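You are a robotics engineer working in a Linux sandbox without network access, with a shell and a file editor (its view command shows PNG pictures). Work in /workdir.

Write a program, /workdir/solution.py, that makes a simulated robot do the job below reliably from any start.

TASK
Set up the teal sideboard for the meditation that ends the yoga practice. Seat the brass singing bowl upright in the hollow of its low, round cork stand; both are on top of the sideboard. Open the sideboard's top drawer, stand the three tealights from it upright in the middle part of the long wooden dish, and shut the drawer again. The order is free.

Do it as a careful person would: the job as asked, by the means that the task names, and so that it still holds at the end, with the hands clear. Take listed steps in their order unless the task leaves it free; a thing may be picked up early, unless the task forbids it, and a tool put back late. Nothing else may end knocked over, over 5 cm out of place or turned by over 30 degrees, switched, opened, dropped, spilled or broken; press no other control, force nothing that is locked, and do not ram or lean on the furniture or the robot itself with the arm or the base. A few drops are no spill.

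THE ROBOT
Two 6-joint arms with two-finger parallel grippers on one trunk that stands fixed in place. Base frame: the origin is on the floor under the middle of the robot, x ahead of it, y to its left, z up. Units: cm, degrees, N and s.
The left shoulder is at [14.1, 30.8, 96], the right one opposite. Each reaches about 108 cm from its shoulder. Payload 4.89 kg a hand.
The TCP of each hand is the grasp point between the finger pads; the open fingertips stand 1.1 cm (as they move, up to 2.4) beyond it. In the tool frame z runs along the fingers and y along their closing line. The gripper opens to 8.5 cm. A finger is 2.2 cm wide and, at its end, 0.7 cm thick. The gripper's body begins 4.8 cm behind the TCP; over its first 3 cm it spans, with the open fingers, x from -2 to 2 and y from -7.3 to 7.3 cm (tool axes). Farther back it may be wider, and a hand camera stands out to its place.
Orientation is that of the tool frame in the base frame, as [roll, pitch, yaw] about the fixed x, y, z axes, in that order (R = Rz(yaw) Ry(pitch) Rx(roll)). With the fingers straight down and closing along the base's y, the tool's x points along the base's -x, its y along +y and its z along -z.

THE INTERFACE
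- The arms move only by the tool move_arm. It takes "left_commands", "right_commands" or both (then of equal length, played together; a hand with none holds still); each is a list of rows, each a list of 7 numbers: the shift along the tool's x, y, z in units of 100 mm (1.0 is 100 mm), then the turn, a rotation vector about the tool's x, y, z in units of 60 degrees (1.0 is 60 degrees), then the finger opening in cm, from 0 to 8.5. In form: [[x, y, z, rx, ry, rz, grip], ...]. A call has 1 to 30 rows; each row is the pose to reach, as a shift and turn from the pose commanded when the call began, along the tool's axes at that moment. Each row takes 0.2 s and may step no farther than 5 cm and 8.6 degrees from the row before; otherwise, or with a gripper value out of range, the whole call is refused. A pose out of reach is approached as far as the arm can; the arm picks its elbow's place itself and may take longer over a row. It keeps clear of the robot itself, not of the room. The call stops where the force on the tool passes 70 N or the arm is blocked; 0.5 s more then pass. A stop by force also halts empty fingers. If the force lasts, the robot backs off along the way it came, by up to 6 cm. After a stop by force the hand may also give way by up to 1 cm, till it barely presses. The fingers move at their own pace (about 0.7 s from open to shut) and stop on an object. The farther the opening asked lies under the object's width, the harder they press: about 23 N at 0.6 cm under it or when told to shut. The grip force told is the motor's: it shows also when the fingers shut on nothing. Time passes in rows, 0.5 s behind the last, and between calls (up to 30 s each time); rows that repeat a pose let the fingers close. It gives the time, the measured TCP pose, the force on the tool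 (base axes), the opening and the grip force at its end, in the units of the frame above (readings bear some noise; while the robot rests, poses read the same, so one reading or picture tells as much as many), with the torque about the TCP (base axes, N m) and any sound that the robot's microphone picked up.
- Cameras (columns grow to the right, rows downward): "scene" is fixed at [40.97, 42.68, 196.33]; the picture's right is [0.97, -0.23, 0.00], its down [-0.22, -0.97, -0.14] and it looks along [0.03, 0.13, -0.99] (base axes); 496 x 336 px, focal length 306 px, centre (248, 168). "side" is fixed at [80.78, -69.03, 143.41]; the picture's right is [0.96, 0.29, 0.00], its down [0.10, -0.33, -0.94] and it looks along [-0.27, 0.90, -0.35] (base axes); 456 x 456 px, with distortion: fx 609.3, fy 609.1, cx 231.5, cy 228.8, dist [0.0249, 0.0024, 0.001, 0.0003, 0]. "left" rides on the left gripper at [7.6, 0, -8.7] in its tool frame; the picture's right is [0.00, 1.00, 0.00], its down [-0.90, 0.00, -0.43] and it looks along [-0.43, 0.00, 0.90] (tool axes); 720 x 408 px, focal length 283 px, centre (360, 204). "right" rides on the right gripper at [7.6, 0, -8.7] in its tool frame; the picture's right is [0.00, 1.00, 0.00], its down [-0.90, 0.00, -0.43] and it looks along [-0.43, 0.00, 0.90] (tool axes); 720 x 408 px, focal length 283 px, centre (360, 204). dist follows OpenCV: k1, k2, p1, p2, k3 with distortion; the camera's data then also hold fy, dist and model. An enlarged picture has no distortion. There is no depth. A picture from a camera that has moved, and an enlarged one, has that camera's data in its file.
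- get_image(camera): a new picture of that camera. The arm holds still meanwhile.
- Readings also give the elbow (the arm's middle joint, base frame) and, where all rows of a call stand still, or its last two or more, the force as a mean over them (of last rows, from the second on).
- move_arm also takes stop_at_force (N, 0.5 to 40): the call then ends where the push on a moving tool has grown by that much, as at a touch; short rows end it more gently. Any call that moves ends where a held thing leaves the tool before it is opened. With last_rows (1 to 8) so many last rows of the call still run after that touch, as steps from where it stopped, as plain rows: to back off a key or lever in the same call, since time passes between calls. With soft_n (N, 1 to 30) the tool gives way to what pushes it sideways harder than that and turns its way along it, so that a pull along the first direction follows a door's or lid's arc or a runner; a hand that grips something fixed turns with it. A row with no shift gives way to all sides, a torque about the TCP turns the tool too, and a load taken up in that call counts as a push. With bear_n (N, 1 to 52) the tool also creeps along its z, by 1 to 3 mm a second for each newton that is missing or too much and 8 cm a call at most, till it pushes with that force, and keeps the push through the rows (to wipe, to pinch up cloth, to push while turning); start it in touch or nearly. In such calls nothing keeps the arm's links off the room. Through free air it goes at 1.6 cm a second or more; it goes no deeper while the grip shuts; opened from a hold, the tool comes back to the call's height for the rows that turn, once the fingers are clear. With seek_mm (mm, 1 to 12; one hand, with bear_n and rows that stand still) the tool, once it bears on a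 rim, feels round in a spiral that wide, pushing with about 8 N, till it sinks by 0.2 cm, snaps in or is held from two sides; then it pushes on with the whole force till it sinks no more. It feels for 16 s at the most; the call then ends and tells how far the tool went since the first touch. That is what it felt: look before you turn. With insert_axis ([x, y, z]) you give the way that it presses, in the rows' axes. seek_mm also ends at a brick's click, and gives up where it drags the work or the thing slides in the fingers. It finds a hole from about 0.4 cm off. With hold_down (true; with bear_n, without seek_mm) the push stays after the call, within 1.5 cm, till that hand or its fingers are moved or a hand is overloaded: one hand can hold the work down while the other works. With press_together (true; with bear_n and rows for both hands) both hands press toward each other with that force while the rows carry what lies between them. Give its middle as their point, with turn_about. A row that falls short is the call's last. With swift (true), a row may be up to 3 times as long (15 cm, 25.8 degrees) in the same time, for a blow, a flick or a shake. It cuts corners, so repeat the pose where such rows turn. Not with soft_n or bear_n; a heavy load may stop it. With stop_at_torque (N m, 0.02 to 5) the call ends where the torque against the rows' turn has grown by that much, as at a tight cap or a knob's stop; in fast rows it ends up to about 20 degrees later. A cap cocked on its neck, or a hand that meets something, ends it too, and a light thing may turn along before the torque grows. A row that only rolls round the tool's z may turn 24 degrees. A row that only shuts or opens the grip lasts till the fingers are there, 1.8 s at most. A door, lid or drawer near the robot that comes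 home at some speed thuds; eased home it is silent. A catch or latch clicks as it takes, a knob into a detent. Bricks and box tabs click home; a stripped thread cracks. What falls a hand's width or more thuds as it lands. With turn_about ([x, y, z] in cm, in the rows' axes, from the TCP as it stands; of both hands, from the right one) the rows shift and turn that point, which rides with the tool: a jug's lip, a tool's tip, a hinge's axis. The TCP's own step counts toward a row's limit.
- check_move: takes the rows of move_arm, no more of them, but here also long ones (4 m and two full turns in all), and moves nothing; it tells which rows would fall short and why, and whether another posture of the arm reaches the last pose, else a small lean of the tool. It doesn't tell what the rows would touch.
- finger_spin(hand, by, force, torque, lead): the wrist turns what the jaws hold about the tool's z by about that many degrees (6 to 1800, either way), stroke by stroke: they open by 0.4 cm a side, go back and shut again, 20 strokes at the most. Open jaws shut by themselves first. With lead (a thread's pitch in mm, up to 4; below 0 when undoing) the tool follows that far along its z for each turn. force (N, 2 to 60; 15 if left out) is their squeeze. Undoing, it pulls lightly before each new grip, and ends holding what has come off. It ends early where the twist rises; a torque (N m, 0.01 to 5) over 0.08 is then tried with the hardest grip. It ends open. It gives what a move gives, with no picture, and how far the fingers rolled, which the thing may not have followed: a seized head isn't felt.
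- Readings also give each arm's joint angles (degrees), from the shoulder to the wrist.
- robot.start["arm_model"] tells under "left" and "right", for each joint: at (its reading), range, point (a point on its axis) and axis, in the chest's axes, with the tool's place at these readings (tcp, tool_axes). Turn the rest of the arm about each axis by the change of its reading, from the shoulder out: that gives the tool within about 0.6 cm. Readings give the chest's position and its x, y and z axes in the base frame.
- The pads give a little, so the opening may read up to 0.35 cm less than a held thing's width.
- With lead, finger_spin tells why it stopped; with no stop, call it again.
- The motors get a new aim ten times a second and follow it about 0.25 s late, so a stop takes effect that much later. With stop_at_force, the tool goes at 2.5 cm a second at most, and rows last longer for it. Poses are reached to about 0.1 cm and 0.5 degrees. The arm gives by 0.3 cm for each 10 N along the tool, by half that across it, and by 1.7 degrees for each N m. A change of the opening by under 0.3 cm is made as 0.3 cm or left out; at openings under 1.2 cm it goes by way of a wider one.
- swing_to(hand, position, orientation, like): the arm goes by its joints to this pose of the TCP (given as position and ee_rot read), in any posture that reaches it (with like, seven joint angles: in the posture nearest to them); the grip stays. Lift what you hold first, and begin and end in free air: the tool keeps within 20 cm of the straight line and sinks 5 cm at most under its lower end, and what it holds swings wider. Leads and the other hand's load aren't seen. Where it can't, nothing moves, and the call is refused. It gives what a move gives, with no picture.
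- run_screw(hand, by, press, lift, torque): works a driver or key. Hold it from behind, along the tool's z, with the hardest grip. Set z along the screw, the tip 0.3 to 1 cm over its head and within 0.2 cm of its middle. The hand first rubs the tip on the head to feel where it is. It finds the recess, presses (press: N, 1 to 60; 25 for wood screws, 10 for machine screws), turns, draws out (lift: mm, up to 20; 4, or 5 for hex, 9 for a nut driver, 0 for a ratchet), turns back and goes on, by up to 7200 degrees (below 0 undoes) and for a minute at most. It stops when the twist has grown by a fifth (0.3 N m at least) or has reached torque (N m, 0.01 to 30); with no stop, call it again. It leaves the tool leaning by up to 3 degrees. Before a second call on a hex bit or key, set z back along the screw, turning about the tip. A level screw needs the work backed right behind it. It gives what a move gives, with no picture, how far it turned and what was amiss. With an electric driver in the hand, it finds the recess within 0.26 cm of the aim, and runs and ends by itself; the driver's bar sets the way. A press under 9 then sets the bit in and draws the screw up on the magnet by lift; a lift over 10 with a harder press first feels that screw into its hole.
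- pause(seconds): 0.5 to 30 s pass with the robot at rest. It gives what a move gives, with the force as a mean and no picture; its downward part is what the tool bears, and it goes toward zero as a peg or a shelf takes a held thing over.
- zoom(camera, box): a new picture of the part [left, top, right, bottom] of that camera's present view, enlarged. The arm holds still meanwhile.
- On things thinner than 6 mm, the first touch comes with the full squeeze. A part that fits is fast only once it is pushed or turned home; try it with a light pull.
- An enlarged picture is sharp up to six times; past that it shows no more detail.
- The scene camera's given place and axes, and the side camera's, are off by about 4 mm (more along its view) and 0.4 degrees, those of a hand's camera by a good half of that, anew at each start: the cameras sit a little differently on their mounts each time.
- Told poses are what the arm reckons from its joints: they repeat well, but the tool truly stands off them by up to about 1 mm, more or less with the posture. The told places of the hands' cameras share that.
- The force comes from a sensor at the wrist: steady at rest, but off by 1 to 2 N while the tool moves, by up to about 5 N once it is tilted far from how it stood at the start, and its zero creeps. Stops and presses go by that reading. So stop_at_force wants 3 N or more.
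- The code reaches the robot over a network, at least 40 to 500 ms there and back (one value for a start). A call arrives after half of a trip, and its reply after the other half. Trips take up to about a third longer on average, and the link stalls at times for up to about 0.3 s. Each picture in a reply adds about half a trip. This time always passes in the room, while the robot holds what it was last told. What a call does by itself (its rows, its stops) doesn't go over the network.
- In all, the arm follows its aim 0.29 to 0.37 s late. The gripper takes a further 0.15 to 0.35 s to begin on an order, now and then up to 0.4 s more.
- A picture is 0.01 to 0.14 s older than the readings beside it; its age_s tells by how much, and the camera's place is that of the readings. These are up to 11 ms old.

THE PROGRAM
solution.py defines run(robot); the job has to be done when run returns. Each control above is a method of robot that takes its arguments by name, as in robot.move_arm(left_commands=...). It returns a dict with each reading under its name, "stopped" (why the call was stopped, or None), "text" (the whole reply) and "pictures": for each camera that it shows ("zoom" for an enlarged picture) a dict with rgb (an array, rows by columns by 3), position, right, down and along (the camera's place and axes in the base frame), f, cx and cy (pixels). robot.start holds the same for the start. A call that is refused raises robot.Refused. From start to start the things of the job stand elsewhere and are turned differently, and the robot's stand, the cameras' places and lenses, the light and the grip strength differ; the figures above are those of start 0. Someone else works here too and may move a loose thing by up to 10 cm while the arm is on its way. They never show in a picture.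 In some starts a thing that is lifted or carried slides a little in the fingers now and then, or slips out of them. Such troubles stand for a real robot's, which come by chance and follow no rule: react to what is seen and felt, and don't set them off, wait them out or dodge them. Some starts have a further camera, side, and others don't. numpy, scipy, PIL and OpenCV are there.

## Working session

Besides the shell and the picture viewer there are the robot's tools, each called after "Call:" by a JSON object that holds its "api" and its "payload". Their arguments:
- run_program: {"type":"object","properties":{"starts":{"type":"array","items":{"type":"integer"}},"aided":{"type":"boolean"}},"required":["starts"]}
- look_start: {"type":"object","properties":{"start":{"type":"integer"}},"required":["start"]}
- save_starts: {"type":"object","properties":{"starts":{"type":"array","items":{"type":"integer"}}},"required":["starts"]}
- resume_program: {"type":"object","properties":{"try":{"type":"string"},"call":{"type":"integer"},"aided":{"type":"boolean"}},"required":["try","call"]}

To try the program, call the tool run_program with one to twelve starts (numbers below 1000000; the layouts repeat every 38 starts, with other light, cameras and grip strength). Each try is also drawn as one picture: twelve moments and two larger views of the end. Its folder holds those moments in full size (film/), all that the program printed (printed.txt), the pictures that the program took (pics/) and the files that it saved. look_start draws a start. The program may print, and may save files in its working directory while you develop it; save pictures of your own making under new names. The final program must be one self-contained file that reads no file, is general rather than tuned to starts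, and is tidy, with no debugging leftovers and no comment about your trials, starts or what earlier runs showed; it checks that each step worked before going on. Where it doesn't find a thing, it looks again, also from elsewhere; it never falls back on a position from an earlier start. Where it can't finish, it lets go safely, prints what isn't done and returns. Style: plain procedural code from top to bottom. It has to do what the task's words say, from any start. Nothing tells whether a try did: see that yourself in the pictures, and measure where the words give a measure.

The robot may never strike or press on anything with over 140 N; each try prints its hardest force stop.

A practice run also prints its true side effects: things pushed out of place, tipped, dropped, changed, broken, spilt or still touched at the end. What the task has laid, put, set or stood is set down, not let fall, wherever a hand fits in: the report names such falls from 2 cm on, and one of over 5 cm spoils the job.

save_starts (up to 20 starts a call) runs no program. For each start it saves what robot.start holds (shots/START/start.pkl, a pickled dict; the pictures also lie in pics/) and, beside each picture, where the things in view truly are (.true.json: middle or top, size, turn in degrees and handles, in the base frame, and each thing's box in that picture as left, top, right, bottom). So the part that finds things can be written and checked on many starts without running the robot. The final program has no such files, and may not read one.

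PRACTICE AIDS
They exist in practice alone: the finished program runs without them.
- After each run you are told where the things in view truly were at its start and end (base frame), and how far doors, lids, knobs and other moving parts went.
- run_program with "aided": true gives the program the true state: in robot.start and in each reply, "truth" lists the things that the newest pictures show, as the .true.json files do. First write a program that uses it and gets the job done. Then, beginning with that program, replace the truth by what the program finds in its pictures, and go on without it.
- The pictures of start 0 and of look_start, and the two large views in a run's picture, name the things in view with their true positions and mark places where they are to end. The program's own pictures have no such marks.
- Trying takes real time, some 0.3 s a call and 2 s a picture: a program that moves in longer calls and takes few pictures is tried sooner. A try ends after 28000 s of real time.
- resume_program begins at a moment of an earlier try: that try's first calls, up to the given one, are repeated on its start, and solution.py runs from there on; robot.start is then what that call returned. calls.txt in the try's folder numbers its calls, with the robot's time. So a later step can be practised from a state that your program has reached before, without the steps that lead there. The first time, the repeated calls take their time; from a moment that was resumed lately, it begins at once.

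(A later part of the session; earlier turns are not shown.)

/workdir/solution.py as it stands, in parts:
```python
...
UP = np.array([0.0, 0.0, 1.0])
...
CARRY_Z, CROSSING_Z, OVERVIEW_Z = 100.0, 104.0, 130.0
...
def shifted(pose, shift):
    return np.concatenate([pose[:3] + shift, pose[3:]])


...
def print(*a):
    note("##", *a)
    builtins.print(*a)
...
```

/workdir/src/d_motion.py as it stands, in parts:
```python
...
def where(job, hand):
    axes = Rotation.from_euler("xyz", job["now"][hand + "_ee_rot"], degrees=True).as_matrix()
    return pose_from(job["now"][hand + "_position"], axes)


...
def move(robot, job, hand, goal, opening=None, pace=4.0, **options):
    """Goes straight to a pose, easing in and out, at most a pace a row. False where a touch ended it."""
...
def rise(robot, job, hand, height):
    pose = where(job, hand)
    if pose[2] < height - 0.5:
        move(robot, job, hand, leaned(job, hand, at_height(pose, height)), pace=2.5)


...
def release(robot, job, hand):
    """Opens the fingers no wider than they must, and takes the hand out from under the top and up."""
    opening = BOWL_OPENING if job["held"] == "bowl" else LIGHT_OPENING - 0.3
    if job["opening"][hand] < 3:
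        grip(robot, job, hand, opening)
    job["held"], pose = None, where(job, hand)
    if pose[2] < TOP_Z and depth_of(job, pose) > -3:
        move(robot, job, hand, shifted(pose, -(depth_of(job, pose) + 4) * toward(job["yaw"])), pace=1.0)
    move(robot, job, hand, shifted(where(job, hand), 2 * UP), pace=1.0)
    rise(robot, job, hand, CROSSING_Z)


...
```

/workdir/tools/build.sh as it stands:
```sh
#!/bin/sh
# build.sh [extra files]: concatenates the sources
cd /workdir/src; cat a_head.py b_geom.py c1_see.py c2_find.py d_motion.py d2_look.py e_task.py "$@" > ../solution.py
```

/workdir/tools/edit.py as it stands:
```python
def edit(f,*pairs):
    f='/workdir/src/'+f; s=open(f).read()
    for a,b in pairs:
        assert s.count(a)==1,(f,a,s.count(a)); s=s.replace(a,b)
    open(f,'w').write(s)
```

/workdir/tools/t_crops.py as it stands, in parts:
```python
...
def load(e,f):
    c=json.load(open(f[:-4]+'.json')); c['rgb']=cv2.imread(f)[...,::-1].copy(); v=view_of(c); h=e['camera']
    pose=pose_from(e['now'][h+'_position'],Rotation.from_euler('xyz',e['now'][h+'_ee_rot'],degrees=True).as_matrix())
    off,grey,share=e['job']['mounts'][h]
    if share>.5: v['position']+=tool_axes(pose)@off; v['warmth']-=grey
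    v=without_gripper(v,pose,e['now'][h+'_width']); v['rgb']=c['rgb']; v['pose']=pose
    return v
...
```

```bash
cd /workdir; time OMP_NUM_THREADS=1 python3 tools/t_lights2.py 'runs/02*' 'runs/03*' | cut -c1-150; grep -n "## " runs/039_start122/trace.txt runs/039_start145/trace.txt | cut -c1-170
```

```text
drawer 469 lights 779 false 10 missed 58 worst 1.46
   ('drawer', 'runs/031_start102/pics/090_right.png', 3, 0, 1, 0.14296211152868574)
   ('drawer', 'runs/031_start102/pics/317_right.png', 2, 0, 1, 0.07718283895073796)
   ('drawer', 'runs/031_start102/pics/329_right.png', 2, 0, 1, 0.06790803588498949)
   ('drawer', 'runs/031_start102/pics/340_right.png', 2, 0, 1, 0.052572391650942935)
   ('drawer', 'runs/031_start102/pics/365_right.png', 1, 0, 1, 0)
   ('drawer', 'runs/031_start102/pics/367_right.png', 1, 0, 1, 0)
   ('drawer', 'runs/031_start102/pics/378_right.png', 1, 0, 1, 0)
   ('drawer', 'runs/031_start102/pics/380_right.png', 1, 0, 1, 0)
   ('drawer', 'runs/031_start102/pics/393_right.png', 1, 0, 1, 0)
   ('drawer', 'runs/031_start102/pics/395_right.png', 1, 0, 1, 0)
   ('drawer', 'runs/031_start102/pics/406_right.png', 1, 0, 1, 0)
   ('drawer', 'runs/031_start102/pics/408_right.png', 1, 0, 1, 0)
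   ('drawer', 'runs/031_start102/pics/420_right.png', 1, 0, 1, 0)
   ('drawer', 'runs/031_start102/pics/422_right.png', 1, 0, 1, 0)
   ('drawer', 'runs/031_start106/pics/218_right.png', 2, 0, 1, 0.13232388248561797)
   ('drawer', 'runs/031_start106/pics/242_right.png', 1, 0, 1, 0)
   ('drawer', 'runs/031_start106/pics/248_right.png', 1, 0, 1, 0)
   ('drawer', 'runs/031_start106/pics/255_right.png', 1, 0, 1, 0)
   ('drawer', 'runs/031_start106/pics/261_right.png', 1, 0, 1, 0)
   ('drawer', 'runs/031_start106/pics/268_right.png', 1, 0, 1, 0)
   ('drawer', 'runs/031_start111/pics/320_right.png', 1, 0, 1, 0)
   ('drawer', 'runs/031_start111/pics/322_right.png', 1, 0, 1, 0)
   ('drawer', 'runs/031_start111/pics/345_right.png', 1, 0, 1, 0)
   ('drawer', 'runs/031_start111/pics/356_right.png', 1, 0, 1, 0)
   ('drawer', 'runs/035_start118/pics/062_right.png', 3, 0, 1, 0.0345948096603184)
   ('drawer', 'runs/035_start118/pics/096_right.png', 2, 0, 1, 0.04707396280353138)
   ('drawer', 'runs/035_start118/pics/112_right.png', 2, 0, 1, 0.03585092794435754)
   ('drawer', 'runs/035_start118/pics/127_right.png', 2, 0, 1, 0.022267403328127253)
   ('drawer', 'runs/035_start118/pics/155_right.png', 1, 0, 1, 0)
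   ('drawer', 'runs/035_start118/pics/157_right.png', 1, 1, 1, 1.027574836855241)
   ('drawer', 'runs/035_start118/pics/167_right.png', 1, 0, 1, 0)
   ('drawer', 'runs/035_start118/pics/169_right.png', 1, 1, 1, 1.4557248910408438)
   ('drawer', 'runs/035_start118/pics/178_right.png', 1, 0, 1, 0)
   ('drawer', 'runs/035_start118/pics/180_right.png', 1, 1, 1, 1.395306706983117)
   ('drawer', 'runs/035_start118/pics/189_right.png', 1, 0, 1, 0)
   ('drawer', 'runs/035_start118/pics/191_right.png', 1, 1, 1, 1.308725339638386)
   ('drawer', 'runs/035_start118/pics/200_right.png', 1, 0, 1, 0)
   ('drawer', 'runs/035_start118/pics/202_right.png', 1, 1, 1, 1.2222732076995306)
   ('drawer', 'runs/035_start118/pics/247_right.png', 1, 0, 1, 0)
   ('drawer', 'runs/035_start118/pics/249_right.png', 1, 1, 1, 1.1446868878148089)
   ('drawer', 'runs/035_start118/pics/257_right.png', 1, 0, 1, 0)
   ('drawer', 'runs/035_start118/pics/260_right.png', 1, 1, 1, 0.9300907551975258)
   ('drawer', 'runs/035_start118/pics/268_right.png', 1, 0, 1, 0)
   ('drawer', 'runs/035_start118/pics/270_right.png', 1, 1, 1, 1.2961065376002658)
   ('drawer', 'runs/035_start118/pics/279_right.png', 1, 0, 1, 0)
   ('drawer', 'runs/035_start118/pics/289_right.png', 1, 0, 1, 0)
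   ('drawer', 'runs/035_start118/pics/291_right.png', 1, 1, 1, 1.2484944801186129)
   ('drawer', 'runs/035_start118/pics/301_right.png', 1, 0, 1, 0)
   ('drawer', 'runs/035_start118/pics/303_right.png', 1, 1, 1, 1.2895476503095784)
   ('drawer', 'runs/038_start122/pics/058_right.png', 3, 0, 1, 0.15906782478097503)
   ('drawer', 'runs/038_start126/pics/116_right.png', 2, 0, 1, 0.361394188385677)
   ('drawer', 'runs/039_start145/pics/459_left.png', 1, 0, 1, 0)
   ('drawer', 'runs/039_start145/pics/470_left.png', 1, 0, 1, 0)
   ('drawer', 'runs/039_start145/pics/472_left.png', 1, 0, 1, 0)
   ('drawer', 'runs/039_start145/pics/485_left.png', 1, 0, 1, 0)
   ('drawer', 'runs/039_start145/pics/487_left.png', 1, 0, 1, 0)
   ('drawer', 'runs/039_start145/pics/499_left.png', 1, 0, 1, 0)
   ('drawer', 'runs/039_start145/pics/501_left.png', 1, 0, 1, 0)
dish 194 lights 444 false 0 missed 0 worst 0.48
runs/039_start122/trace.txt:49:## FORCED DROP light 0 12 [48.62, -7.38, 99.96]
runs/039_start122/trace.txt:50:## Setback: dropped.
runs/039_start122/trace.txt:128:## FORCED DROP light 0 9 [44.05, -18.36, 100.01]
runs/039_start122/trace.txt:129:## Setback: dropped.
runs/039_start122/trace.txt:147:## Setback: the fingertips did not come down on the thing to be drawn.
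runs/039_start122/trace.txt:165:## Setback: the fingertips did not come down on the thing to be drawn.
runs/039_start122/trace.txt:186:## Setback: the fingertips did not come down on the thing to be drawn.
runs/039_start122/trace.txt:206:## Setback: the fingertips did not come down on the thing to be drawn.
runs/039_start122/trace.txt:266:## Setback: the fingertips did not come down on the thing to be drawn.
runs/039_start122/trace.txt:286:## Setback: the fingertips did not come down on the thing to be drawn.
runs/039_start122/trace.txt:392:## FORCED DROP light 1 3 [49.41, -17.27, 100.06]
runs/039_start122/trace.txt:393:## Setback: dropped.
runs/039_start145/trace.txt:54:## FORCED DROP light 1 3 [50.39, 33.93, 99.98]
runs/039_start145/trace.txt:55:## Setback: dropped.
runs/039_start145/trace.txt:393:## FORCED DROP light 1 8 [51.68, 29.7, 99.99]
runs/039_start145/trace.txt:394:## Setback: dropped.
runs/039_start145/trace.txt:473:## FORCED DROP light 2 3 [60.38, 50.64, 103.12]
runs/039_start145/trace.txt:474:## Setback: dropped.
runs/039_start145/trace.txt:490:## Setback: there is no room for the hand at the tealight.
runs/039_start145/trace.txt:513:## Setback: no further tealight is to be seen.
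runs/039_start145/trace.txt:536:## Setback: no further tealight is to be seen.
runs/039_start145/trace.txt:558:## Setback: no further tealight is to be seen.
runs/039_start145/trace.txt:588:## Not done: only 2 of the 3 tealights stand in the dish's middle part.
real	1m38.533s
user	3m10.260s
sys	0m1.347s
```

```bash
cd /workdir; sed -n 55,393p runs/039_start145/trace.txt | grep -E "look |F rolled|F lights|WICK" | cut -c1-230 | head -70
```

```text
45 look overview/stand_lights
   F lights [] ERR [] true [([49.0, 34.2, 76.4], 90)]
48 look look_into_drawer/tip_rolled_light
   F rolled [[49.01, 34.06, 78.2], [-0.84, 0.54, 0.0]] [([49.0, 34.2, 76.4], 90), ([48.6, 26.1, 75.3], 0), ([52.3, 21.6, 75.3], 0)]
59 look look_into_drawer/tip_rolled_light
   F rolled [[49.15, 34.26, 78.2], [-0.84, 0.55, 0.0]] [([49.1, 34.3, 76.4], 90), ([48.6, 26.1, 75.3], 0), ([52.3, 21.6, 75.3], 0)]
70 look look_into_drawer/tip_rolled_light
   F rolled [[49.06, 34.19, 78.2], [-0.87, 0.49, 0.0]] [([49.0, 34.3, 76.4], 90), ([48.6, 26.1, 75.3], 0), ([52.3, 21.6, 75.3], 0)]
81 look look_into_drawer/tip_rolled_light
   F rolled [[49.11, 34.23, 78.2], [-0.86, 0.51, 0.0]] [([49.0, 34.3, 76.4], 90), ([48.6, 26.1, 75.3], 0), ([52.3, 21.6, 75.3], 0)]
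92 look look_into_drawer/tip_rolled_light
   F rolled [[49.08, 34.21, 78.2], [-0.87, 0.49, 0.0]] [([49.0, 34.3, 76.4], 90), ([48.6, 26.1, 75.3], 0), ([52.3, 21.6, 75.3], 0)]
103 look look_into_drawer/tip_rolled_light
   F rolled [[49.06, 34.22, 78.2], [-0.86, 0.5, 0.0]] [([49.0, 34.3, 76.4], 90), ([48.6, 26.1, 75.3], 0), ([52.3, 21.6, 75.3], 0)]
114 look look_into_drawer/tip_rolled_light
   F rolled [[49.07, 34.27, 78.2], [-0.86, 0.52, 0.0]] [([49.0, 34.3, 76.4], 90), ([48.6, 26.1, 75.3], 0), ([52.3, 21.6, 75.3], 0)]
125 look look_into_drawer/tip_rolled_light
   F rolled [[49.05, 34.24, 78.2], [-0.87, 0.49, 0.0]] [([49.0, 34.3, 76.4], 90), ([48.6, 26.1, 75.3], 0), ([52.3, 21.6, 75.3], 0)]
136 look look_into_drawer/tip_rolled_light
   F rolled [[49.42, 34.85, 78.2], [-0.84, 0.54, 0.0]] [([49.3, 34.9, 76.4], 90), ([48.6, 26.1, 75.3], 0), ([52.3, 21.6, 75.3], 0)]
147 look look_into_drawer/tip_rolled_light
   F rolled [[49.37, 34.82, 78.2], [-0.86, 0.51, 0.0]] [([49.3, 34.9, 76.4], 90), ([48.6, 26.1, 75.3], 0), ([52.3, 21.6, 75.3], 0)]
158 look look_into_drawer/tip_rolled_light
   F rolled [[49.3, 34.79, 78.2], [-0.89, 0.46, 0.0]] [([49.3, 34.8, 76.4], 90), ([48.6, 26.1, 75.3], 0), ([52.3, 21.6, 75.3], 0)]
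169 look look_into_drawer/tip_rolled_light
   F rolled [[49.25, 34.69, 78.2], [-0.93, 0.37, 0.0]] [([49.2, 34.8, 76.4], 90), ([48.6, 26.1, 75.3], 0), ([52.3, 21.6, 75.3], 0)]
182 look look_at_knob/slide_drawer
191 look look_at_knob/slide_drawer
196 look overview/inspect
   F lights [] ERR [] true [([66.1, 51.7, 76.4], 90)]
198 look overview/look_into_dish
   F lights [] ERR [] true [([66.1, 51.7, 76.4], 90)]
204 look look_at_knob/slide_drawer
213 look look_at_knob/slide_drawer
218 look overview/stand_lights
   F lights [] ERR [] true [([49.2, 34.8, 76.4], 90)]
220 look look_into_drawer/tip_rolled_light
   F rolled [[49.24, 34.67, 78.2], [-0.95, 0.31, 0.0]] [([49.2, 34.8, 76.4], 90), ([48.6, 26.1, 75.3], 0), ([52.3, 21.6, 75.3], 0)]
231 look look_into_drawer/tip_rolled_light
   F rolled [[49.15, 34.56, 78.2], [-0.98, 0.19, 0.0]] [([49.1, 34.6, 76.4], 90), ([48.6, 26.1, 75.3], 0), ([52.3, 21.6, 75.3], 0)]
242 look look_into_drawer/tip_rolled_light
   F rolled [] [([50.5, 34.4, 75.3], 180), ([48.6, 26.1, 75.3], 0), ([52.3, 21.6, 75.3], 0)]
244 look look_into_drawer/loose_lights
   F lights [[48.66, 26.06, 76.05], [50.59, 34.31, 76.05], [52.4, 21.64, 76.05]] ERR [[0.06, -0.04], [0.09, -0.09], [0.1, 0.04]] true [([50.5, 34.4, 75.3], 180), ([48.6, 26.1, 75.3], 0), ([52.3, 21.6, 75.3], 0)]
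248 look light_near/take_light
   F lights [[50.51, 34.35, 76.05]] ERR [[0.01, -0.05]] true [([50.5, 34.4, 75.3], 180), ([48.6, 26.1, 75.3], 0), ([52.3, 21.6, 75.3], 0)]
251 look light_near/take_light
   F lights [[50.51, 34.36, 76.05]] ERR [[0.01, -0.04]] true [([50.5, 34.4, 75.3], 180), ([48.6, 26.1, 75.3], 0), ([52.3, 21.6, 75.3], 0)]
   WICK False 0.017 180
286 look light_near/take_light
   F lights [[69.98, 32.27, 92.15]] ERR [[-0.02, -0.13]] true [([70.0, 32.4, 91.4], 0), ([48.6, 26.1, 75.3], 0), ([52.3, 21.6, 75.3], 0)]
289 look light_near/take_light
   F lights [[70.0, 32.32, 92.15]] ERR [[-0.0, -0.08]] true [([70.0, 32.4, 91.4], 0), ([48.6, 26.1, 75.3], 0), ([52.3, 21.6, 75.3], 0)]
   WICK True 0.463 0
296 look lower_into_dish/stand_one_light
300 look lower_into_dish/stand_one_light
305 look stand_one_light/stand_lights
   F lights [[57.75, 59.81, 92.95]] ERR [[0.05, -0.09]] true [([57.7, 59.9, 92.1], 0)]
307 look look_into_drawer/tip_rolled_light
   F rolled [] [([57.7, 59.9, 92.1], 0), ([48.6, 26.1, 75.3], 0), ([52.3, 21.6, 75.3], 0)]
309 look look_into_drawer/loose_lights
   F lights [[48.64, 26.07, 76.05], [52.4, 21.63, 76.05]] ERR [[0.04, -0.03], [0.1, 0.03]] true [([57.7, 59.9, 92.1], 0), ([48.6, 26.1, 75.3], 0), ([52.3, 21.6, 75.3], 0)]
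320 look look_into_drawer/tip_rolled_light
   F rolled [] [([57.7, 59.9, 92.1], 0), ([49.7, 26.8, 75.3], 0), ([52.3, 21.7, 75.3], 0)]
322 look look_into_drawer/loose_lights
   F lights [[49.74, 26.72, 76.05], [52.4, 21.62, 76.05]] ERR [[0.04, -0.08], [0.1, -0.08]] true [([57.7, 59.9, 92.1], 0), ([49.7, 26.8, 75.3], 0), ([52.3, 21.7, 75.3], 0)]
327 look light_near/take_light
   F lights [[49.59, 26.78, 76.05]] ERR [[-0.11, -0.02]] true [([57.7, 59.9, 92.1], 0), ([49.7, 26.8, 75.3], 0), ([52.3, 21.7, 75.3], 0)]
330 look light_near/take_light
   F lights [[49.59, 26.8, 76.05]] ERR [[-0.11, 0.0]] true [([57.7, 59.9, 92.1], 0), ([49.7, 26.8, 75.3], 0), ([52.3, 21.7, 75.3], 0)]
```

```bash
cd /workdir; python3 - <<'EOF'
import sys; sys.path.insert(0,'tools')
from edit import edit
edit('d_motion.py',
('''    move(robot, job, hand, shifted(where(job, hand), 2 * UP), pace=1.0)
    rise(robot, job, hand, CROSSING_Z)
''','''    if pose[2] < CROSSING_Z:
        move(robot, job, hand, shifted(where(job, hand), 2 * UP), pace=1.0)
        rise(robot, job, hand, CROSSING_Z)
'''))
EOF
tools/build.sh; python3 - <<'EOF'
import ast,re,builtins
src=open('/workdir/solution.py').read(); tree=ast.parse(src)
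defs=[n.name for n in tree.body if isinstance(n,(ast.FunctionDef,ast.ClassDef))]
consts=[t.id for n in tree.body if isinstance(n,ast.Assign) for x in n.targets for t in ast.walk(x) if isinstance(t,ast.Name)]
loads=[n.id for n in ast.walk(tree) if isinstance(n,ast.Name) and isinstance(n.ctx,ast.Load)]
print('unused',[d for d in defs+consts if d not in loads])
print('dups',[d for d in set(defs) if defs.count(d)>1])
imported={'product','cv2','np','least_squares','Rotation'}
for f in tree.body:
    if isinstance(f,ast.FunctionDef):
        stores={n.id for n in ast.walk(f) if isinstance(n,ast.Name) and isinstance(n.ctx,ast.Store)}|{a.arg for n in ast.walk(f) if isinstance(n,ast.arguments) for a in n.args+[x for x in (n.vararg,n.kwarg) if x]}|{n.name for n in ast.walk(f) if isinstance(n,(ast.FunctionDef,ast.ExceptHandler)) and n.name}
        L={n.id for n in ast.walk(f) if isinstance(n,ast.Name) and isinstance(n.ctx,ast.Load)}
        und=L-stores-set(defs)-set(consts)-imported-set(dir(builtins)); un=stores-L-{'_',f.name}
        sh=(stores-{f.name})&(set(defs)|set(consts))
        if und or un or sh: print(f.name,'undefined',und,'unused',un,'shadows',sh)
print(len(src.split('\n')),max(map(len,src.split('\n'))))
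print(re.findall(r'.*(?:open\(|pickle|truth|print\().*',src))
EOF
cp solution.py keep/solution_v2.py; rm -rf keep/src_v2; cp -r src keep/src_v2
```

```text
unused ['run']
dups []
rings undefined {'power'} unused set() shadows set()
1353 146
['            print(f"Setback: {trouble}.")', '            print(f"Setback: {trouble}.")', '        print(f"Not done: {words}.")']
```

Call:
{"api": "run_program", "payload": {"starts": [41000,41001,41002,41003,41004,41005,41006,41007,41008,41009,41010,41011]}}

```text
start 41000: the program ran to its end; ended at 446 s after 168 calls; force stops 0; side effects: none; picture: runs/040_start41000/film.png
truly, at the start (base frame, cm): singing bowl middle [82.3, 22.2, 94.7], turned -93.0 degrees; bowl ring top [89.7, 1.8, 91.3], turned 39.0 degrees; top drawer of the sideboard middle [73.1, -20.0, 78.3], slid to 0.0 (shut 0.0, open 24.0); long dish top [73.2, -9.5, 91.3], turned -90.0 degrees; round white shell middle [72.0, -44.8, 99.9], turned -165.0 degrees; lace runner middle [64.8, -22.3, 90.5], its own corners [[60.4, 31.9, 90.6], [59.9, -76.0, 90.6], [68.4, -76.5, 90.6], [68.8, 31.5, 90.6]], 100% lying open; candle glass middle [76.2, -34.2, 98.0], turned -90.0 degrees; pale blue candle middle [76.2, -34.2, 96.6], turned -90.0 degrees; small wooden plinth middle [72.5, -44.2, 93.6], turned -100.0 degrees; long wooden dish middle [73.2, -9.5, 93.0], turned -90.0 degrees; sailboat picture in the dark frame middle [88.5, -52.0, 107.8], turned -97.0 degrees
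truly, at the end (base frame, cm): singing bowl middle [86.9, 1.6, 95.7], turned -88.0 degrees; bowl ring top [86.9, 1.7, 91.3], turned 39.0 degrees; top drawer of the sideboard middle [73.1, -20.0, 78.3], slid to 0.0 (shut 0.0, open 24.0); tealight middle [73.1, -3.6, 92.1], turned -51.0 degrees; long dish top [73.2, -9.5, 91.3], turned -90.0 degrees; tealight middle [73.0, -15.6, 92.1], turned 93.0 degrees; tealight middle [73.1, -9.9, 92.1], turned 59.0 degrees; white conch shell middle [72.7, -65.3, 96.8], turned -145.0 degrees; round white shell middle [72.0, -44.8, 99.9], turned -165.0 degrees; carved stopper middle [85.0, 70.0, 102.1], turned -90.0 degrees; sailboat picture in the dark frame middle [88.5, -52.0, 107.8], turned -97.0 degrees
truly, parts that move: top drawer of the sideboard slides from 0 (shut) to 240 (open) mm: 0 at the start, 0 to 240 on the way, 0 at the end; second drawer of the sideboard slides from 0 (shut) to 240 (open) mm: 0 at the start, 0 to 0 on the way, 0 at the end; middle drawer of the sideboard slides from 0 (shut) to 240 (open) mm: 0 at the start, 0 to 0 on the way, 0 at the end; left glass door of the sideboard turns from 0 (shut) to 105 (open) degrees: 0 at the start, 0 to 0 on the way, 0 at the end; right glass door of the sideboard turns from 0 (shut) to 105 (open) degrees: 0 at the start, 0 to 0 on the way, 0 at the end

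start 41001: the program ran to its end; ended at 483 s after 181 calls; force stops 0; side effects: none; picture: runs/040_start41001/film.png
truly, at the start (base frame, cm): singing bowl middle [93.2, 26.0, 94.7], turned -177.0 degrees; bowl ring top [94.0, 7.2, 91.3], turned -70.0 degrees; top drawer of the sideboard middle [78.1, -10.0, 78.3], slid to 0.0 (shut 0.0, open 24.0); long dish top [78.2, 0.5, 91.3], turned -90.0 degrees; long wooden dish middle [78.2, 0.5, 93.0], turned -90.0 degrees; ink flower tile middle [81.6, 49.5, 98.7], turned -122.0 degrees; lace runner middle [69.8, -12.3, 90.5], its own corners [[65.4, 41.9, 90.6], [64.9, -66.0, 90.6], [73.4, -66.5, 90.6], [73.8, 41.5, 90.6]], 100% lying open
truly, at the end (base frame, cm): singing bowl middle [92.1, 7.4, 95.8], turned -177.0 degrees; bowl ring top [92.0, 7.3, 91.3], turned -71.0 degrees; top drawer of the sideboard middle [78.1, -10.0, 78.3], slid to 0.0 (shut 0.0, open 24.0); tealight middle [78.2, -5.6, 92.1], turned -171.0 degrees; long dish top [78.2, 0.5, 91.3], turned -90.0 degrees; tealight middle [78.2, 6.5, 92.1], turned -78.0 degrees; tealight middle [78.3, 0.5, 92.1], turned -81.0 degrees; white conch shell middle [77.7, -55.3, 96.8], turned -145.0 degrees; ink flower tile middle [81.6, 49.5, 98.7], turned -122.0 degrees
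truly, parts that move: top drawer of the sideboard slides from 0 (shut) to 240 (open) mm: 0 at the start, 0 to 240 on the way, 0 at the end; second drawer of the sideboard slides from 0 (shut) to 240 (open) mm: 0 at the start, 0 to 0 on the way, 0 at the end; middle drawer of the sideboard slides from 0 (shut) to 240 (open) mm: 0 at the start, 0 to 0 on the way, 0 at the end; left glass door of the sideboard turns from 0 (shut) to 105 (open) degrees: 0 at the start, 0 to 0 on the way, 0 at the end; right glass door of the sideboard turns from 0 (shut) to 105 (open) degrees: 0 at the start, 0 to 0 on the way, 0 at the end

start 41002: the program ran to its end; ended at 392 s after 171 calls; force stops 0; side effects: none; picture: runs/040_start41002/film.png
truly, at the start (base frame, cm): singing bowl middle [44.5, 81.3, 94.7], turned -45.0 degrees; bowl ring top [67.7, 75.8, 91.3], turned 18.0 degrees; top drawer of the sideboard middle [69.3, 48.2, 78.3], slid to 0.0 (shut 0.0, open 24.0); long dish top [62.0, 55.7, 91.3], turned -45.0 degrees; long wooden dish middle [62.0, 55.7, 93.0], turned -45.0 degrees; lace runner middle [65.1, 40.7, 90.5], its own corners [[23.6, 75.9, 90.6], [99.7, -0.7, 90.6], [106.0, 4.9, 90.6], [29.9, 81.5, 90.6]], 100% lying open
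truly, at the end (base frame, cm): singing bowl middle [64.9, 72.7, 95.7], turned -40.0 degrees; bowl ring top [64.8, 72.7, 91.3], turned 13.0 degrees; top drawer of the sideboard middle [69.3, 48.2, 78.3], slid to 0.0 (shut 0.0, open 24.0); tealight middle [57.7, 60.0, 92.1], turned -74.0 degrees; long dish top [62.0, 55.7, 91.3], turned -45.0 degrees; tealight middle [66.0, 51.4, 92.1], turned 57.0 degrees; tealight middle [61.9, 55.7, 92.1], turned 90.0 degrees; long wooden dish middle [62.0, 55.7, 93.0], turned -45.0 degrees
truly, parts that move: top drawer of the sideboard slides from 0 (shut) to 240 (open) mm: 0 at the start, 0 to 240 on the way, 0 at the end; second drawer of the sideboard slides from 0 (shut) to 240 (open) mm: 0 at the start, 0 to 0 on the way, 0 at the end; middle drawer of the sideboard slides from 0 (shut) to 240 (open) mm: 0 at the start, 0 to 0 on the way, 0 at the end; left glass door of the sideboard turns from 0 (shut) to 105 (open) degrees: 0 at the start, 0 to 0 on the way, 0 at the end; right glass door of the sideboard turns from 0 (shut) to 105 (open) degrees: 0 at the start, 0 to 0 on the way, 0 at the end

start 41003: the program ran to its end; ended at 424 s after 176 calls; force stops 0; side effects: none; picture: runs/040_start41003/film.png
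truly, at the start (base frame, cm): singing bowl middle [79.0, 26.0, 94.7], turned -90.0 degrees; bowl ring top [88.8, 8.2, 91.3], turned 111.0 degrees; top drawer of the sideboard middle [73.1, -15.0, 78.3], slid to 0.0 (shut 0.0, open 24.0); long dish top [73.2, -4.5, 91.3], turned -90.0 degrees; round white shell middle [72.0, -39.8, 99.9], turned -165.0 degrees; lace runner middle [64.8, -17.3, 90.5], its own corners [[60.4, 37.0, 90.6], [59.9, -71.0, 90.6], [68.4, -71.5, 90.6], [68.8, 36.5, 90.6]], 100% lying open; candle glass middle [76.2, -29.2, 98.0], turned -90.0 degrees; pale blue candle middle [76.2, -29.2, 96.6], turned -90.0 degrees; small wooden plinth middle [72.5, -39.2, 93.6], turned -100.0 degrees; ink flower tile middle [76.6, 44.5, 98.7], turned -122.0 degrees; sailboat picture in the dark frame middle [88.5, -47.0, 107.8], turned -97.0 degrees; long wooden dish middle [73.2, -4.5, 93.0], turned -90.0 degrees; cork lid middle [87.5, 46.0, 126.6], turned -90.0 degrees; tall glass jar middle [87.5, 46.0, 107.7], turned -90.0 degrees
truly, at the end (base frame, cm): singing bowl middle [86.8, 8.1, 95.7], turned -85.0 degrees; bowl ring top [86.9, 8.1, 91.3], turned 110.0 degrees; top drawer of the sideboard middle [73.1, -15.0, 78.3], slid to -0.0 (shut 0.0, open 24.0); tealight middle [73.0, -10.3, 92.1], turned 30.0 degrees; long dish top [73.2, -4.5, 91.3], turned -90.0 degrees; tealight middle [73.0, 1.6, 92.1], turned -4.0 degrees; tealight middle [73.2, -4.2, 92.1], turned 43.0 degrees; white conch shell middle [72.7, -60.3, 96.8], turned -145.0 degrees; carved stopper middle [85.0, 75.0, 102.1], turned -90.0 degrees; ink flower tile middle [76.6, 44.5, 98.7], turned -122.0 degrees; cork lid middle [87.5, 46.0, 126.6], turned -90.0 degrees; round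 white shell middle [72.0, -39.8, 99.9], turned -165.0 degrees; blue speckled glass ball middle [87.5, 46.0, 133.9], turned -90.0 degrees
truly, parts that move: top drawer of the sideboard slides from 0 (shut) to 240 (open) mm: 0 at the start, 0 to 240 on the way, -0 at the end; second drawer of the sideboard slides from 0 (shut) to 240 (open) mm: 0 at the start, 0 to 0 on the way, 0 at the end; middle drawer of the sideboard slides from 0 (shut) to 240 (open) mm: 0 at the start, 0 to 0 on the way, 0 at the end; left glass door of the sideboard turns from 0 (shut) to 105 (open) degrees: 0 at the start, 0 to 0 on the way, 0 at the end; right glass door of the sideboard turns from 0 (shut) to 105 (open) degrees: 0 at the start, 0 to 0 on the way, 0 at the end

start 41004: the program ran to its end; ended at 419 s after 174 calls; force stops 0; side effects: none; picture: runs/040_start41004/film.png
truly, at the start (base frame, cm): singing bowl middle [88.0, 32.3, 94.7], turned -2.0 degrees; bowl ring top [96.3, 12.1, 91.3], turned -115.0 degrees; top drawer of the sideboard middle [78.1, -10.0, 78.3], slid to 0.0 (shut 0.0, open 24.0); long dish top [78.2, 0.5, 91.3], turned -90.0 degrees; lace runner middle [69.8, -12.3, 90.5], its own corners [[65.4, 42.0, 90.6], [64.9, -66.0, 90.6], [73.4, -66.5, 90.6], [73.8, 41.5, 90.6]], 100% lying open; round white shell middle [77.0, -34.8, 99.9], turned -165.0 degrees; long wooden dish middle [78.2, 0.5, 93.0], turned -90.0 degrees
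truly, at the end (base frame, cm): singing bowl middle [91.9, 11.9, 95.6], turned 3.0 degrees; bowl ring top [91.9, 11.9, 91.3], turned -116.0 degrees; top drawer of the sideboard middle [78.1, -10.0, 78.3], slid to 0.0 (shut 0.0, open 24.0); tealight middle [78.2, 6.5, 92.1], turned 125.0 degrees; long dish top [78.2, 0.5, 91.3], turned -90.0 degrees; tealight middle [78.1, -5.5, 92.1], turned 59.0 degrees; tealight middle [78.0, 0.6, 92.1], turned 120.0 degrees; white conch shell middle [77.7, -55.3, 96.8], turned -145.0 degrees; ink flower tile middle [81.6, 49.5, 98.7], turned -122.0 degrees
truly, parts that move: top drawer of the sideboard slides from 0 (shut) to 240 (open) mm: 0 at the start, 0 to 240 on the way, 0 at the end; second drawer of the sideboard slides from 0 (shut) to 240 (open) mm: 0 at the start, 0 to 0 on the way, 0 at the end; middle drawer of the sideboard slides from 0 (shut) to 240 (open) mm: 0 at the start, 0 to 0 on the way, 0 at the end; left glass door of the sideboard turns from 0 (shut) to 105 (open) degrees: 0 at the start, 0 to 0 on the way, 0 at the end; right glass door of the sideboard turns from 0 (shut) to 105 (open) degrees: 0 at the start, 0 to 0 on the way, 0 at the end

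start 41005: the program ran to its end; ended at 445 s after 170 calls; force stops 0; side effects: none; picture: runs/040_start41005/film.png
truly, at the start (base frame, cm): singing bowl middle [92.4, 30.1, 94.7], turned -11.0 degrees; bowl ring top [94.1, 9.4, 91.3], turned 61.0 degrees; top drawer of the sideboard middle [78.1, -10.0, 78.3], slid to 0.0 (shut 0.0, open 24.0); long dish top [78.2, 0.5, 91.3], turned -90.0 degrees; lace runner middle [69.8, -12.3, 90.5], its own corners [[65.4, 41.9, 90.6], [64.9, -66.0, 90.6], [73.4, -66.5, 90.6], [73.8, 41.5, 90.6]], 100% lying open; round white shell middle [77.0, -34.8, 99.9], turned -165.0 degrees; candle glass middle [81.2, -24.2, 98.0], turned -90.0 degrees; pale blue candle middle [81.2, -24.2, 96.6], turned -90.0 degrees; small wooden plinth middle [77.5, -34.2, 93.6], turned -100.0 degrees; long wooden dish middle [78.2, 0.5, 93.0], turned -90.0 degrees
truly, at the end (base frame, cm): singing bowl middle [92.0, 9.2, 95.6], turned -8.0 degrees; bowl ring top [92.0, 9.3, 91.3], turned 60.0 degrees; top drawer of the sideboard middle [78.1, -10.0, 78.3], slid to 0.0 (shut 0.0, open 24.0); tealight middle [78.1, 6.5, 92.1], turned 79.0 degrees; long dish top [78.2, 0.5, 91.3], turned -90.0 degrees; tealight middle [78.0, 0.4, 92.1], turned -81.0 degrees; tealight middle [78.3, -5.4, 92.1], turned -153.0 degrees; white conch shell middle [77.7, -55.3, 96.8], turned -145.0 degrees; ink flower tile middle [81.6, 49.5, 98.7], turned -122.0 degrees
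truly, parts that move: top drawer of the sideboard slides from 0 (shut) to 240 (open) mm: 0 at the start, 0 to 240 on the way, 0 at the end; second drawer of the sideboard slides from 0 (shut) to 240 (open) mm: 0 at the start, 0 to 0 on the way, 0 at the end; middle drawer of the sideboard slides from 0 (shut) to 240 (open) mm: 0 at the start, 0 to 0 on the way, 0 at the end; left glass door of the sideboard turns from 0 (shut) to 105 (open) degrees: 0 at the start, 0 to 0 on the way, 0 at the end

start 41006: the program ran to its end; ended at 413 s after 170 calls; force stops 0; side effects: none; picture: runs/040_start41006/film.png
truly, at the start (base frame, cm): singing bowl middle [91.4, 31.0, 94.7], turned 98.0 degrees; bowl ring top [93.2, 11.4, 91.3], turned 155.0 degrees; top drawer of the sideboard middle [78.1, -10.0, 78.3], slid to 0.0 (shut 0.0, open 24.0); long dish top [78.2, 0.5, 91.3], turned -90.0 degrees; lace runner middle [69.8, -12.3, 90.5], its own corners [[65.4, 41.9, 90.6], [64.9, -66.0, 90.6], [73.4, -66.5, 90.6], [73.8, 41.5, 90.6]], 100% lying open
truly, at the end (base frame, cm): singing bowl middle [92.0, 11.3, 95.7], turned 104.0 degrees; bowl ring top [92.0, 11.3, 91.3], turned 155.0 degrees; top drawer of the sideboard middle [78.1, -10.0, 78.3], slid to -0.0 (shut 0.0, open 24.0); tealight middle [78.1, 0.5, 92.1], turned -117.0 degrees; long dish top [78.2, 0.5, 91.3], turned -90.0 degrees; tealight middle [78.1, -5.4, 92.1], turned -4.0 degrees; tealight middle [78.2, 6.5, 92.1], turned 116.0 degrees; white conch shell middle [77.7, -55.3, 96.8], turned -145.0 degrees; ink flower tile middle [81.6, 49.5, 98.7], turned -122.0 degrees
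truly, parts that move: top drawer of the sideboard slides from 0 (shut) to 240 (open) mm: 0 at the start, 0 to 240 on the way, -0 at the end; second drawer of the sideboard slides from 0 (shut) to 240 (open) mm: 0 at the start, 0 to 0 on the way, 0 at the end; middle drawer of the sideboard slides from 0 (shut) to 240 (open) mm: 0 at the start, 0 to 0 on the way, 0 at the end; right glass door of the sideboard turns from 0 (shut) to 105 (open) degrees: 0 at the start, 0 to 0 on the way, 0 at the end; left glass door of the sideboard turns from 0 (shut) to 105 (open) degrees: 0 at the start, 0 to 0 on the way, 0 at the end

start 41007: the program ran to its end; ended at 466 s after 173 calls; force stops 0; side effects: none; picture: runs/040_start41007/film.png
truly, at the start (base frame, cm): singing bowl middle [91.8, 31.2, 94.7], turned 177.0 degrees; bowl ring top [93.1, 12.0, 91.3], turned -132.0 degrees; top drawer of the sideboard middle [78.1, -10.0, 78.3], slid to 0.0 (shut 0.0, open 24.0); long dish top [78.2, 0.5, 91.3], turned -90.0 degrees; lace runner middle [69.8, -12.3, 90.5], its own corners [[65.4, 41.9, 90.6], [64.9, -66.0, 90.6], [73.4, -66.5, 90.6], [73.8, 41.5, 90.6]], 100% lying open
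truly, at the end (base frame, cm): singing bowl middle [92.1, 11.9, 95.6], turned -177.0 degrees; bowl ring top [92.1, 11.9, 91.3], turned -131.0 degrees; top drawer of the sideboard middle [78.1, -10.0, 78.3], slid to 0.0 (shut 0.0, open 24.0); tealight middle [78.1, 0.7, 92.1], turned 151.0 degrees; long dish top [78.2, 0.5, 91.3], turned -90.0 degrees; tealight middle [78.1, -5.4, 92.1], turned -90.0 degrees; tealight middle [78.1, 6.7, 92.1], turned 79.0 degrees; white conch shell middle [77.7, -55.3, 96.8], turned -145.0 degrees; ink flower tile middle [81.6, 49.5, 98.7], turned -122.0 degrees
truly, parts that move: top drawer of the sideboard slides from 0 (shut) to 240 (open) mm: 0 at the start, 0 to 240 on the way, 0 at the end; second drawer of the sideboard slides from 0 (shut) to 240 (open) mm: 0 at the start, 0 to 0 on the way, 0 at the end; middle drawer of the sideboard slides from 0 (shut) to 240 (open) mm: 0 at the start, 0 to 0 on the way, 0 at the end; right glass door of the sideboard turns from 0 (shut) to 105 (open) degrees: 0 at the start, 0 to 0 on the way, 0 at the end; left glass door of the sideboard turns from 0 (shut) to 105 (open) degrees: 0 at the start, 0 to 0 on the way, 0 at the end

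start 41008: the program ran to its end; ended at 474 s after 193 calls; force stops 0; side effects: none; picture: runs/040_start41008/film.png
truly, at the start (base frame, cm): singing bowl middle [87.1, 29.6, 94.7], turned 103.0 degrees; bowl ring top [89.2, 6.0, 91.3], turned 40.0 degrees; top drawer of the sideboard middle [73.1, -10.0, 78.3], slid to 0.0 (shut 0.0, open 24.0); long dish top [73.2, 0.5, 91.3], turned -90.0 degrees; lace runner middle [64.8, -12.3, 90.5], its own corners [[60.4, 41.9, 90.6], [59.9, -66.0, 90.6], [68.4, -66.5, 90.6], [68.8, 41.5, 90.6]], 100% lying open; round white shell middle [72.0, -34.8, 99.9], turned -165.0 degrees; long wooden dish middle [73.2, 0.5, 93.0], turned -90.0 degrees; candle glass middle [76.2, -24.2, 98.0], turned -90.0 degrees; pale blue candle middle [76.2, -24.2, 96.6], turned -90.0 degrees
truly, at the end (base frame, cm): singing bowl middle [87.0, 5.9, 95.6], turned 108.0 degrees; bowl ring top [87.0, 5.9, 91.3], turned 40.0 degrees; top drawer of the sideboard middle [73.1, -10.0, 78.3], slid to 0.0 (shut 0.0, open 24.0); tealight middle [73.1, -5.5, 92.1], turned -168.0 degrees; long dish top [73.2, 0.5, 91.3], turned -90.0 degrees; tealight middle [73.1, 6.5, 92.1], turned 173.0 degrees; tealight middle [73.1, 0.5, 92.1], turned -42.0 degrees; white conch shell middle [72.7, -55.3, 96.8], turned -145.0 degrees; ink flower tile middle [76.6, 49.5, 98.7], turned -122.0 degrees; cork lid middle [87.5, 51.0, 126.6], turned -90.0 degrees; carved stopper middle [85.0, 80.0, 102.1], turned -90.0 degrees
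truly, parts that move: top drawer of the sideboard slides from 0 (shut) to 240 (open) mm: 0 at the start, 0 to 240 on the way, 0 at the end; second drawer of the sideboard slides from 0 (shut) to 240 (open) mm: 0 at the start, 0 to 0 on the way, 0 at the end; middle drawer of the sideboard slides from 0 (shut) to 240 (open) mm: 0 at the start, 0 to 0 on the way, 0 at the end; left glass door of the sideboard turns from 0 (shut) to 105 (open) degrees: 0 at the start, 0 to 0 on the way, 0 at the end; right glass door of the sideboard turns from 0 (shut) to 105 (open) degrees: 0 at the start, 0 to 0 on the way, 0 at the end
Setback: the fingertips did not come down on the thing to be drawn.

start 41009: the program ran to its end; ended at 375 s after 153 calls; force stops 0; side effects: none; picture: runs/040_start41009/film.png
truly, at the start (base frame, cm): singing bowl middle [79.0, 26.0, 94.7], turned -90.0 degrees; bowl ring top [87.5, 7.9, 91.3], turned 34.0 degrees; top drawer of the sideboard middle [73.1, -15.0, 78.3], slid to 0.0 (shut 0.0, open 24.0); long dish top [73.2, -4.5, 91.3], turned -90.0 degrees; ink flower tile middle [76.6, 44.5, 98.7], turned -122.0 degrees; lace runner middle [64.8, -17.3, 90.5], its own corners [[60.4, 36.9, 90.6], [59.9, -71.0, 90.6], [68.4, -71.5, 90.6], [68.8, 36.5, 90.6]], 100% lying open; long wooden dish middle [73.2, -4.5, 93.0], turned -90.0 degrees; round white shell middle [72.0, -39.8, 99.9], turned -165.0 degrees; candle glass middle [76.2, -29.2, 98.0], turned -90.0 degrees; pale blue candle middle [76.2, -29.2, 96.6], turned -90.0 degrees
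truly, at the end (base frame, cm): singing bowl middle [86.6, 7.8, 95.7], turned -84.0 degrees; bowl ring top [86.6, 7.8, 91.3], turned 35.0 degrees; top drawer of the sideboard middle [73.1, -15.0, 78.3], slid to 0.0 (shut 0.0, open 24.0); tealight middle [73.1, -10.4, 92.1], turned 34.0 degrees; long dish top [73.2, -4.5, 91.3], turned -90.0 degrees; tealight middle [73.0, 1.6, 92.1], turned -33.0 degrees; tealight middle [73.0, -4.4, 92.1], turned 117.0 degrees; white conch shell middle [72.7, -60.3, 96.8], turned -145.0 degrees; carved stopper middle [85.0, 75.0, 102.1], turned -90.0 degrees; ink flower tile middle [76.6, 44.5, 98.7], turned -122.0 degrees; cork lid middle [87.5, 46.0, 126.6], turned -90.0 degrees; round white shell middle [72.0, -39.8, 99.9], turned -165.0 degrees
truly, parts that move: top drawer of the sideboard slides from 0 (shut) to 240 (open) mm: 0 at the start, 0 to 240 on the way, 0 at the end; second drawer of the sideboard slides from 0 (shut) to 240 (open) mm: 0 at the start, 0 to 0 on the way, 0 at the end; middle drawer of the sideboard slides from 0 (shut) to 240 (open) mm: 0 at the start, 0 to 0 on the way, 0 at the end; left glass door of the sideboard turns from 0 (shut) to 105 (open) degrees: 0 at the start, 0 to 0 on the way, 0 at the end; right glass door of the sideboard turns from 0 (shut) to 105 (open) degrees: 0 at the start, 0 to 0 on the way, 0 at the end

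start 41010: the program ran to its end; ended at 424 s after 181 calls; force stops 0; side effects: none; picture: runs/040_start41010/film.png
truly, at the start (base frame, cm): singing bowl middle [80.8, 25.8, 94.7], turned -175.0 degrees; bowl ring top [89.5, 7.2, 91.3], turned -39.0 degrees; top drawer of the sideboard middle [73.1, -15.0, 78.3], slid to 0.0 (shut 0.0, open 24.0); long dish top [73.2, -4.5, 91.3], turned -90.0 degrees; lace runner middle [64.8, -17.3, 90.5], its own corners [[60.4, 36.9, 90.6], [59.9, -71.0, 90.6], [68.4, -71.5, 90.6], [68.8, 36.5, 90.6]], 100% lying open; round white shell middle [72.0, -39.8, 99.9], turned -165.0 degrees
truly, at the end (base frame, cm): singing bowl middle [87.2, 7.0, 95.6], turned -170.0 degrees; bowl ring top [87.2, 7.0, 91.3], turned -39.0 degrees; top drawer of the sideboard middle [73.1, -15.0, 78.3], slid to -0.0 (shut 0.0, open 24.0); tealight middle [73.1, 1.3, 92.1], turned 156.0 degrees; long dish top [73.2, -4.5, 91.3], turned -90.0 degrees; tealight middle [73.1, -10.7, 92.1], turned 129.0 degrees; tealight middle [73.2, -4.9, 92.1], turned -143.0 degrees; white conch shell middle [72.7, -60.3, 96.8], turned -145.0 degrees; carved stopper middle [85.0, 75.0, 102.1], turned -90.0 degrees; ink flower tile middle [76.6, 44.5, 98.7], turned -122.0 degrees; cork lid middle [87.5, 46.0, 126.6], turned -90.0 degrees; round white shell middle [72.0, -39.8, 99.9], turned -165.0 degrees; blue speckled glass ball middle [87.5, 46.0, 133.9], turned -90.0 degrees
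truly, parts that move: top drawer of the sideboard slides from 0 (shut) to 240 (open) mm: 0 at the start, 0 to 240 on the way, -0 at the end; second drawer of the sideboard slides from 0 (shut) to 240 (open) mm: 0 at the start, 0 to 0 on the way, 0 at the end; middle drawer of the sideboard slides from 0 (shut) to 240 (open) mm: 0 at the start, 0 to 0 on the way, 0 at the end; left glass door of the sideboard turns from 0 (shut) to 105 (open) degrees: 0 at the start, 0 to 0 on the way, 0 at the end; right glass door of the sideboard turns from 0 (shut) to 105 (open) degrees: 0 at the start, 0 to 0 on the way, 0 at the end

start 41011: the program ran to its end; ended at 378 s after 152 calls; force stops 0; side effects: none; picture: runs/040_start41011/film.png
truly, at the start (base frame, cm): singing bowl middle [89.1, 27.1, 94.7], turned 12.0 degrees; bowl ring top [90.9, -0.6, 91.3], turned 102.0 degrees; top drawer of the sideboard middle [73.1, -15.0, 78.3], slid to 0.0 (shut 0.0, open 24.0); long dish top [73.2, -4.5, 91.3], turned -90.0 degrees; lace runner middle [64.8, -17.3, 90.5], its own corners [[60.4, 36.9, 90.6], [59.9, -71.0, 90.6], [68.4, -71.5, 90.6], [68.8, 36.5, 90.6]], 100% lying open; candle glass middle [76.2, -29.2, 98.0], turned -90.0 degrees; pale blue candle middle [76.2, -29.2, 96.6], turned -90.0 degrees; round white shell middle [72.0, -39.8, 99.9], turned -165.0 degrees; long wooden dish middle [73.2, -4.5, 93.0], turned -90.0 degrees; small wooden plinth middle [72.5, -39.2, 93.6], turned -100.0 degrees; sailboat picture in the dark frame middle [88.5, -47.0, 107.8], turned -97.0 degrees
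truly, at the end (base frame, cm): singing bowl middle [87.2, -0.7, 95.6], turned 13.0 degrees; bowl ring top [87.2, -0.7, 91.3], turned 102.0 degrees; top drawer of the sideboard middle [73.1, -15.0, 78.3], slid to -0.0 (shut 0.0, open 24.0); tealight middle [73.1, 1.5, 92.1], turned -22.0 degrees; long dish top [73.2, -4.5, 91.3], turned -90.0 degrees; tealight middle [73.2, -10.5, 92.1], turned -170.0 degrees; tealight middle [73.2, -4.6, 92.1], turned -27.0 degrees; white conch shell middle [72.7, -60.3, 96.8], turned -145.0 degrees; carved stopper middle [85.0, 75.0, 102.1], turned -90.0 degrees; ink flower tile middle [76.6, 44.5, 98.7], turned -122.0 degrees; round white shell middle [72.0, -39.8, 99.9], turned -165.0 degrees; cork lid middle [87.5, 46.0, 126.6], turned -90.0 degrees; blue speckled glass ball middle [87.5, 46.0, 133.9], turned -90.0 degrees
truly, parts that move: top drawer of the sideboard slides from 0 (shut) to 240 (open) mm: 0 at the start, 0 to 240 on the way, -0 at the end; second drawer of the sideboard slides from 0 (shut) to 240 (open) mm: 0 at the start, 0 to 0 on the way, 0 at the end; middle drawer of the sideboard slides from 0 (shut) to 240 (open) mm: 0 at the start, 0 to 0 on the way, 0 at the end; left glass door of the sideboard turns from 0 (shut) to 105 (open) degrees: 0 at the start, 0 to 0 on the way, 0 at the end; right glass door of the sideboard turns from 0 (shut) to 105 (open) degrees: 0 at the start, 0 to 0 on the way, 0 at the end
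```

```bash
cd /workdir; python3 - <<'EOF'
import json,glob
f=sorted(glob.glob('shots/0/pics/*scene*.true.json')+glob.glob('shots/0/*scene*.true.json'))
print(f)
for t in json.load(open(f[0])):
    if 'dish' in t['name'] or 'ring' in t['name'] or 'bowl' in t['name']: print(t)
EOF
grep -n "" runs/040_start41008/calls.txt | sed -n 1,200p | cut -c1-170 | awk 'NR>=120 && NR<=175'
```

```text
['shots/0/pics/000_scene.true.json']
120:120 302.6 s move_arm
121:121 305.3 s move_arm
122:122 305.5 s get_image
123:123 307.2 s move_arm
124:124 308.7 s move_arm
125:125 311.3 s move_arm
126:126 311.4 s get_image
127:127 315.9 s move_arm
128:128 317.3 s move_arm
129:129 319.0 s move_arm
130:130 321.2 s move_arm
131:131 321.3 s get_image
132:132 324.1 s move_arm
133:133 329.0 s move_arm
134:134 334.8 s move_arm
135:135 337.7 s move_arm
136:136 337.9 s get_image
137:137 339.5 s move_arm
138:138 342.7 s move_arm
139:139 345.0 s move_arm
140:140 354.8 s move_arm
141:141 359.6 s move_arm
142:142 361.8 s move_arm
143:143 363.3 s move_arm
144:144 365.5 s move_arm
145:145 365.6 s get_image
146:146 368.8 s move_arm
147:147 371.9 s move_arm
148:148 372.1 s get_image
149:149 374.0 s move_arm
150:150 378.0 s move_arm
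151:151 382.0 s move_arm
152:152 384.7 s move_arm
153:153 384.9 s get_image
154:154 386.8 s move_arm
155:155 390.9 s move_arm
156:156 393.9 s move_arm
157:157 395.4 s move_arm
158:158 397.8 s move_arm
159:159 399.7 s move_arm
160:160 401.7 s move_arm
161:161 403.5 s move_arm
162:162 403.6 s get_image
163:163 405.9 s move_arm
164:164 406.1 s get_image
165:165 407.7 s move_arm
166:166 410.9 s move_arm
167:167 411.1 s get_image
168:168 412.8 s move_arm
169:169 416.4 s move_arm
170:170 416.6 s get_image
171:171 418.3 s move_arm
172:172 419.8 s move_arm
173:173 421.4 s move_arm
174:174 424.7 s move_arm
175:175 428.7 s move_armTraceback (most recent call last):
  File "<stdin>", line 5, in <module>
TypeError: string indices must be integers, not 'str'
```

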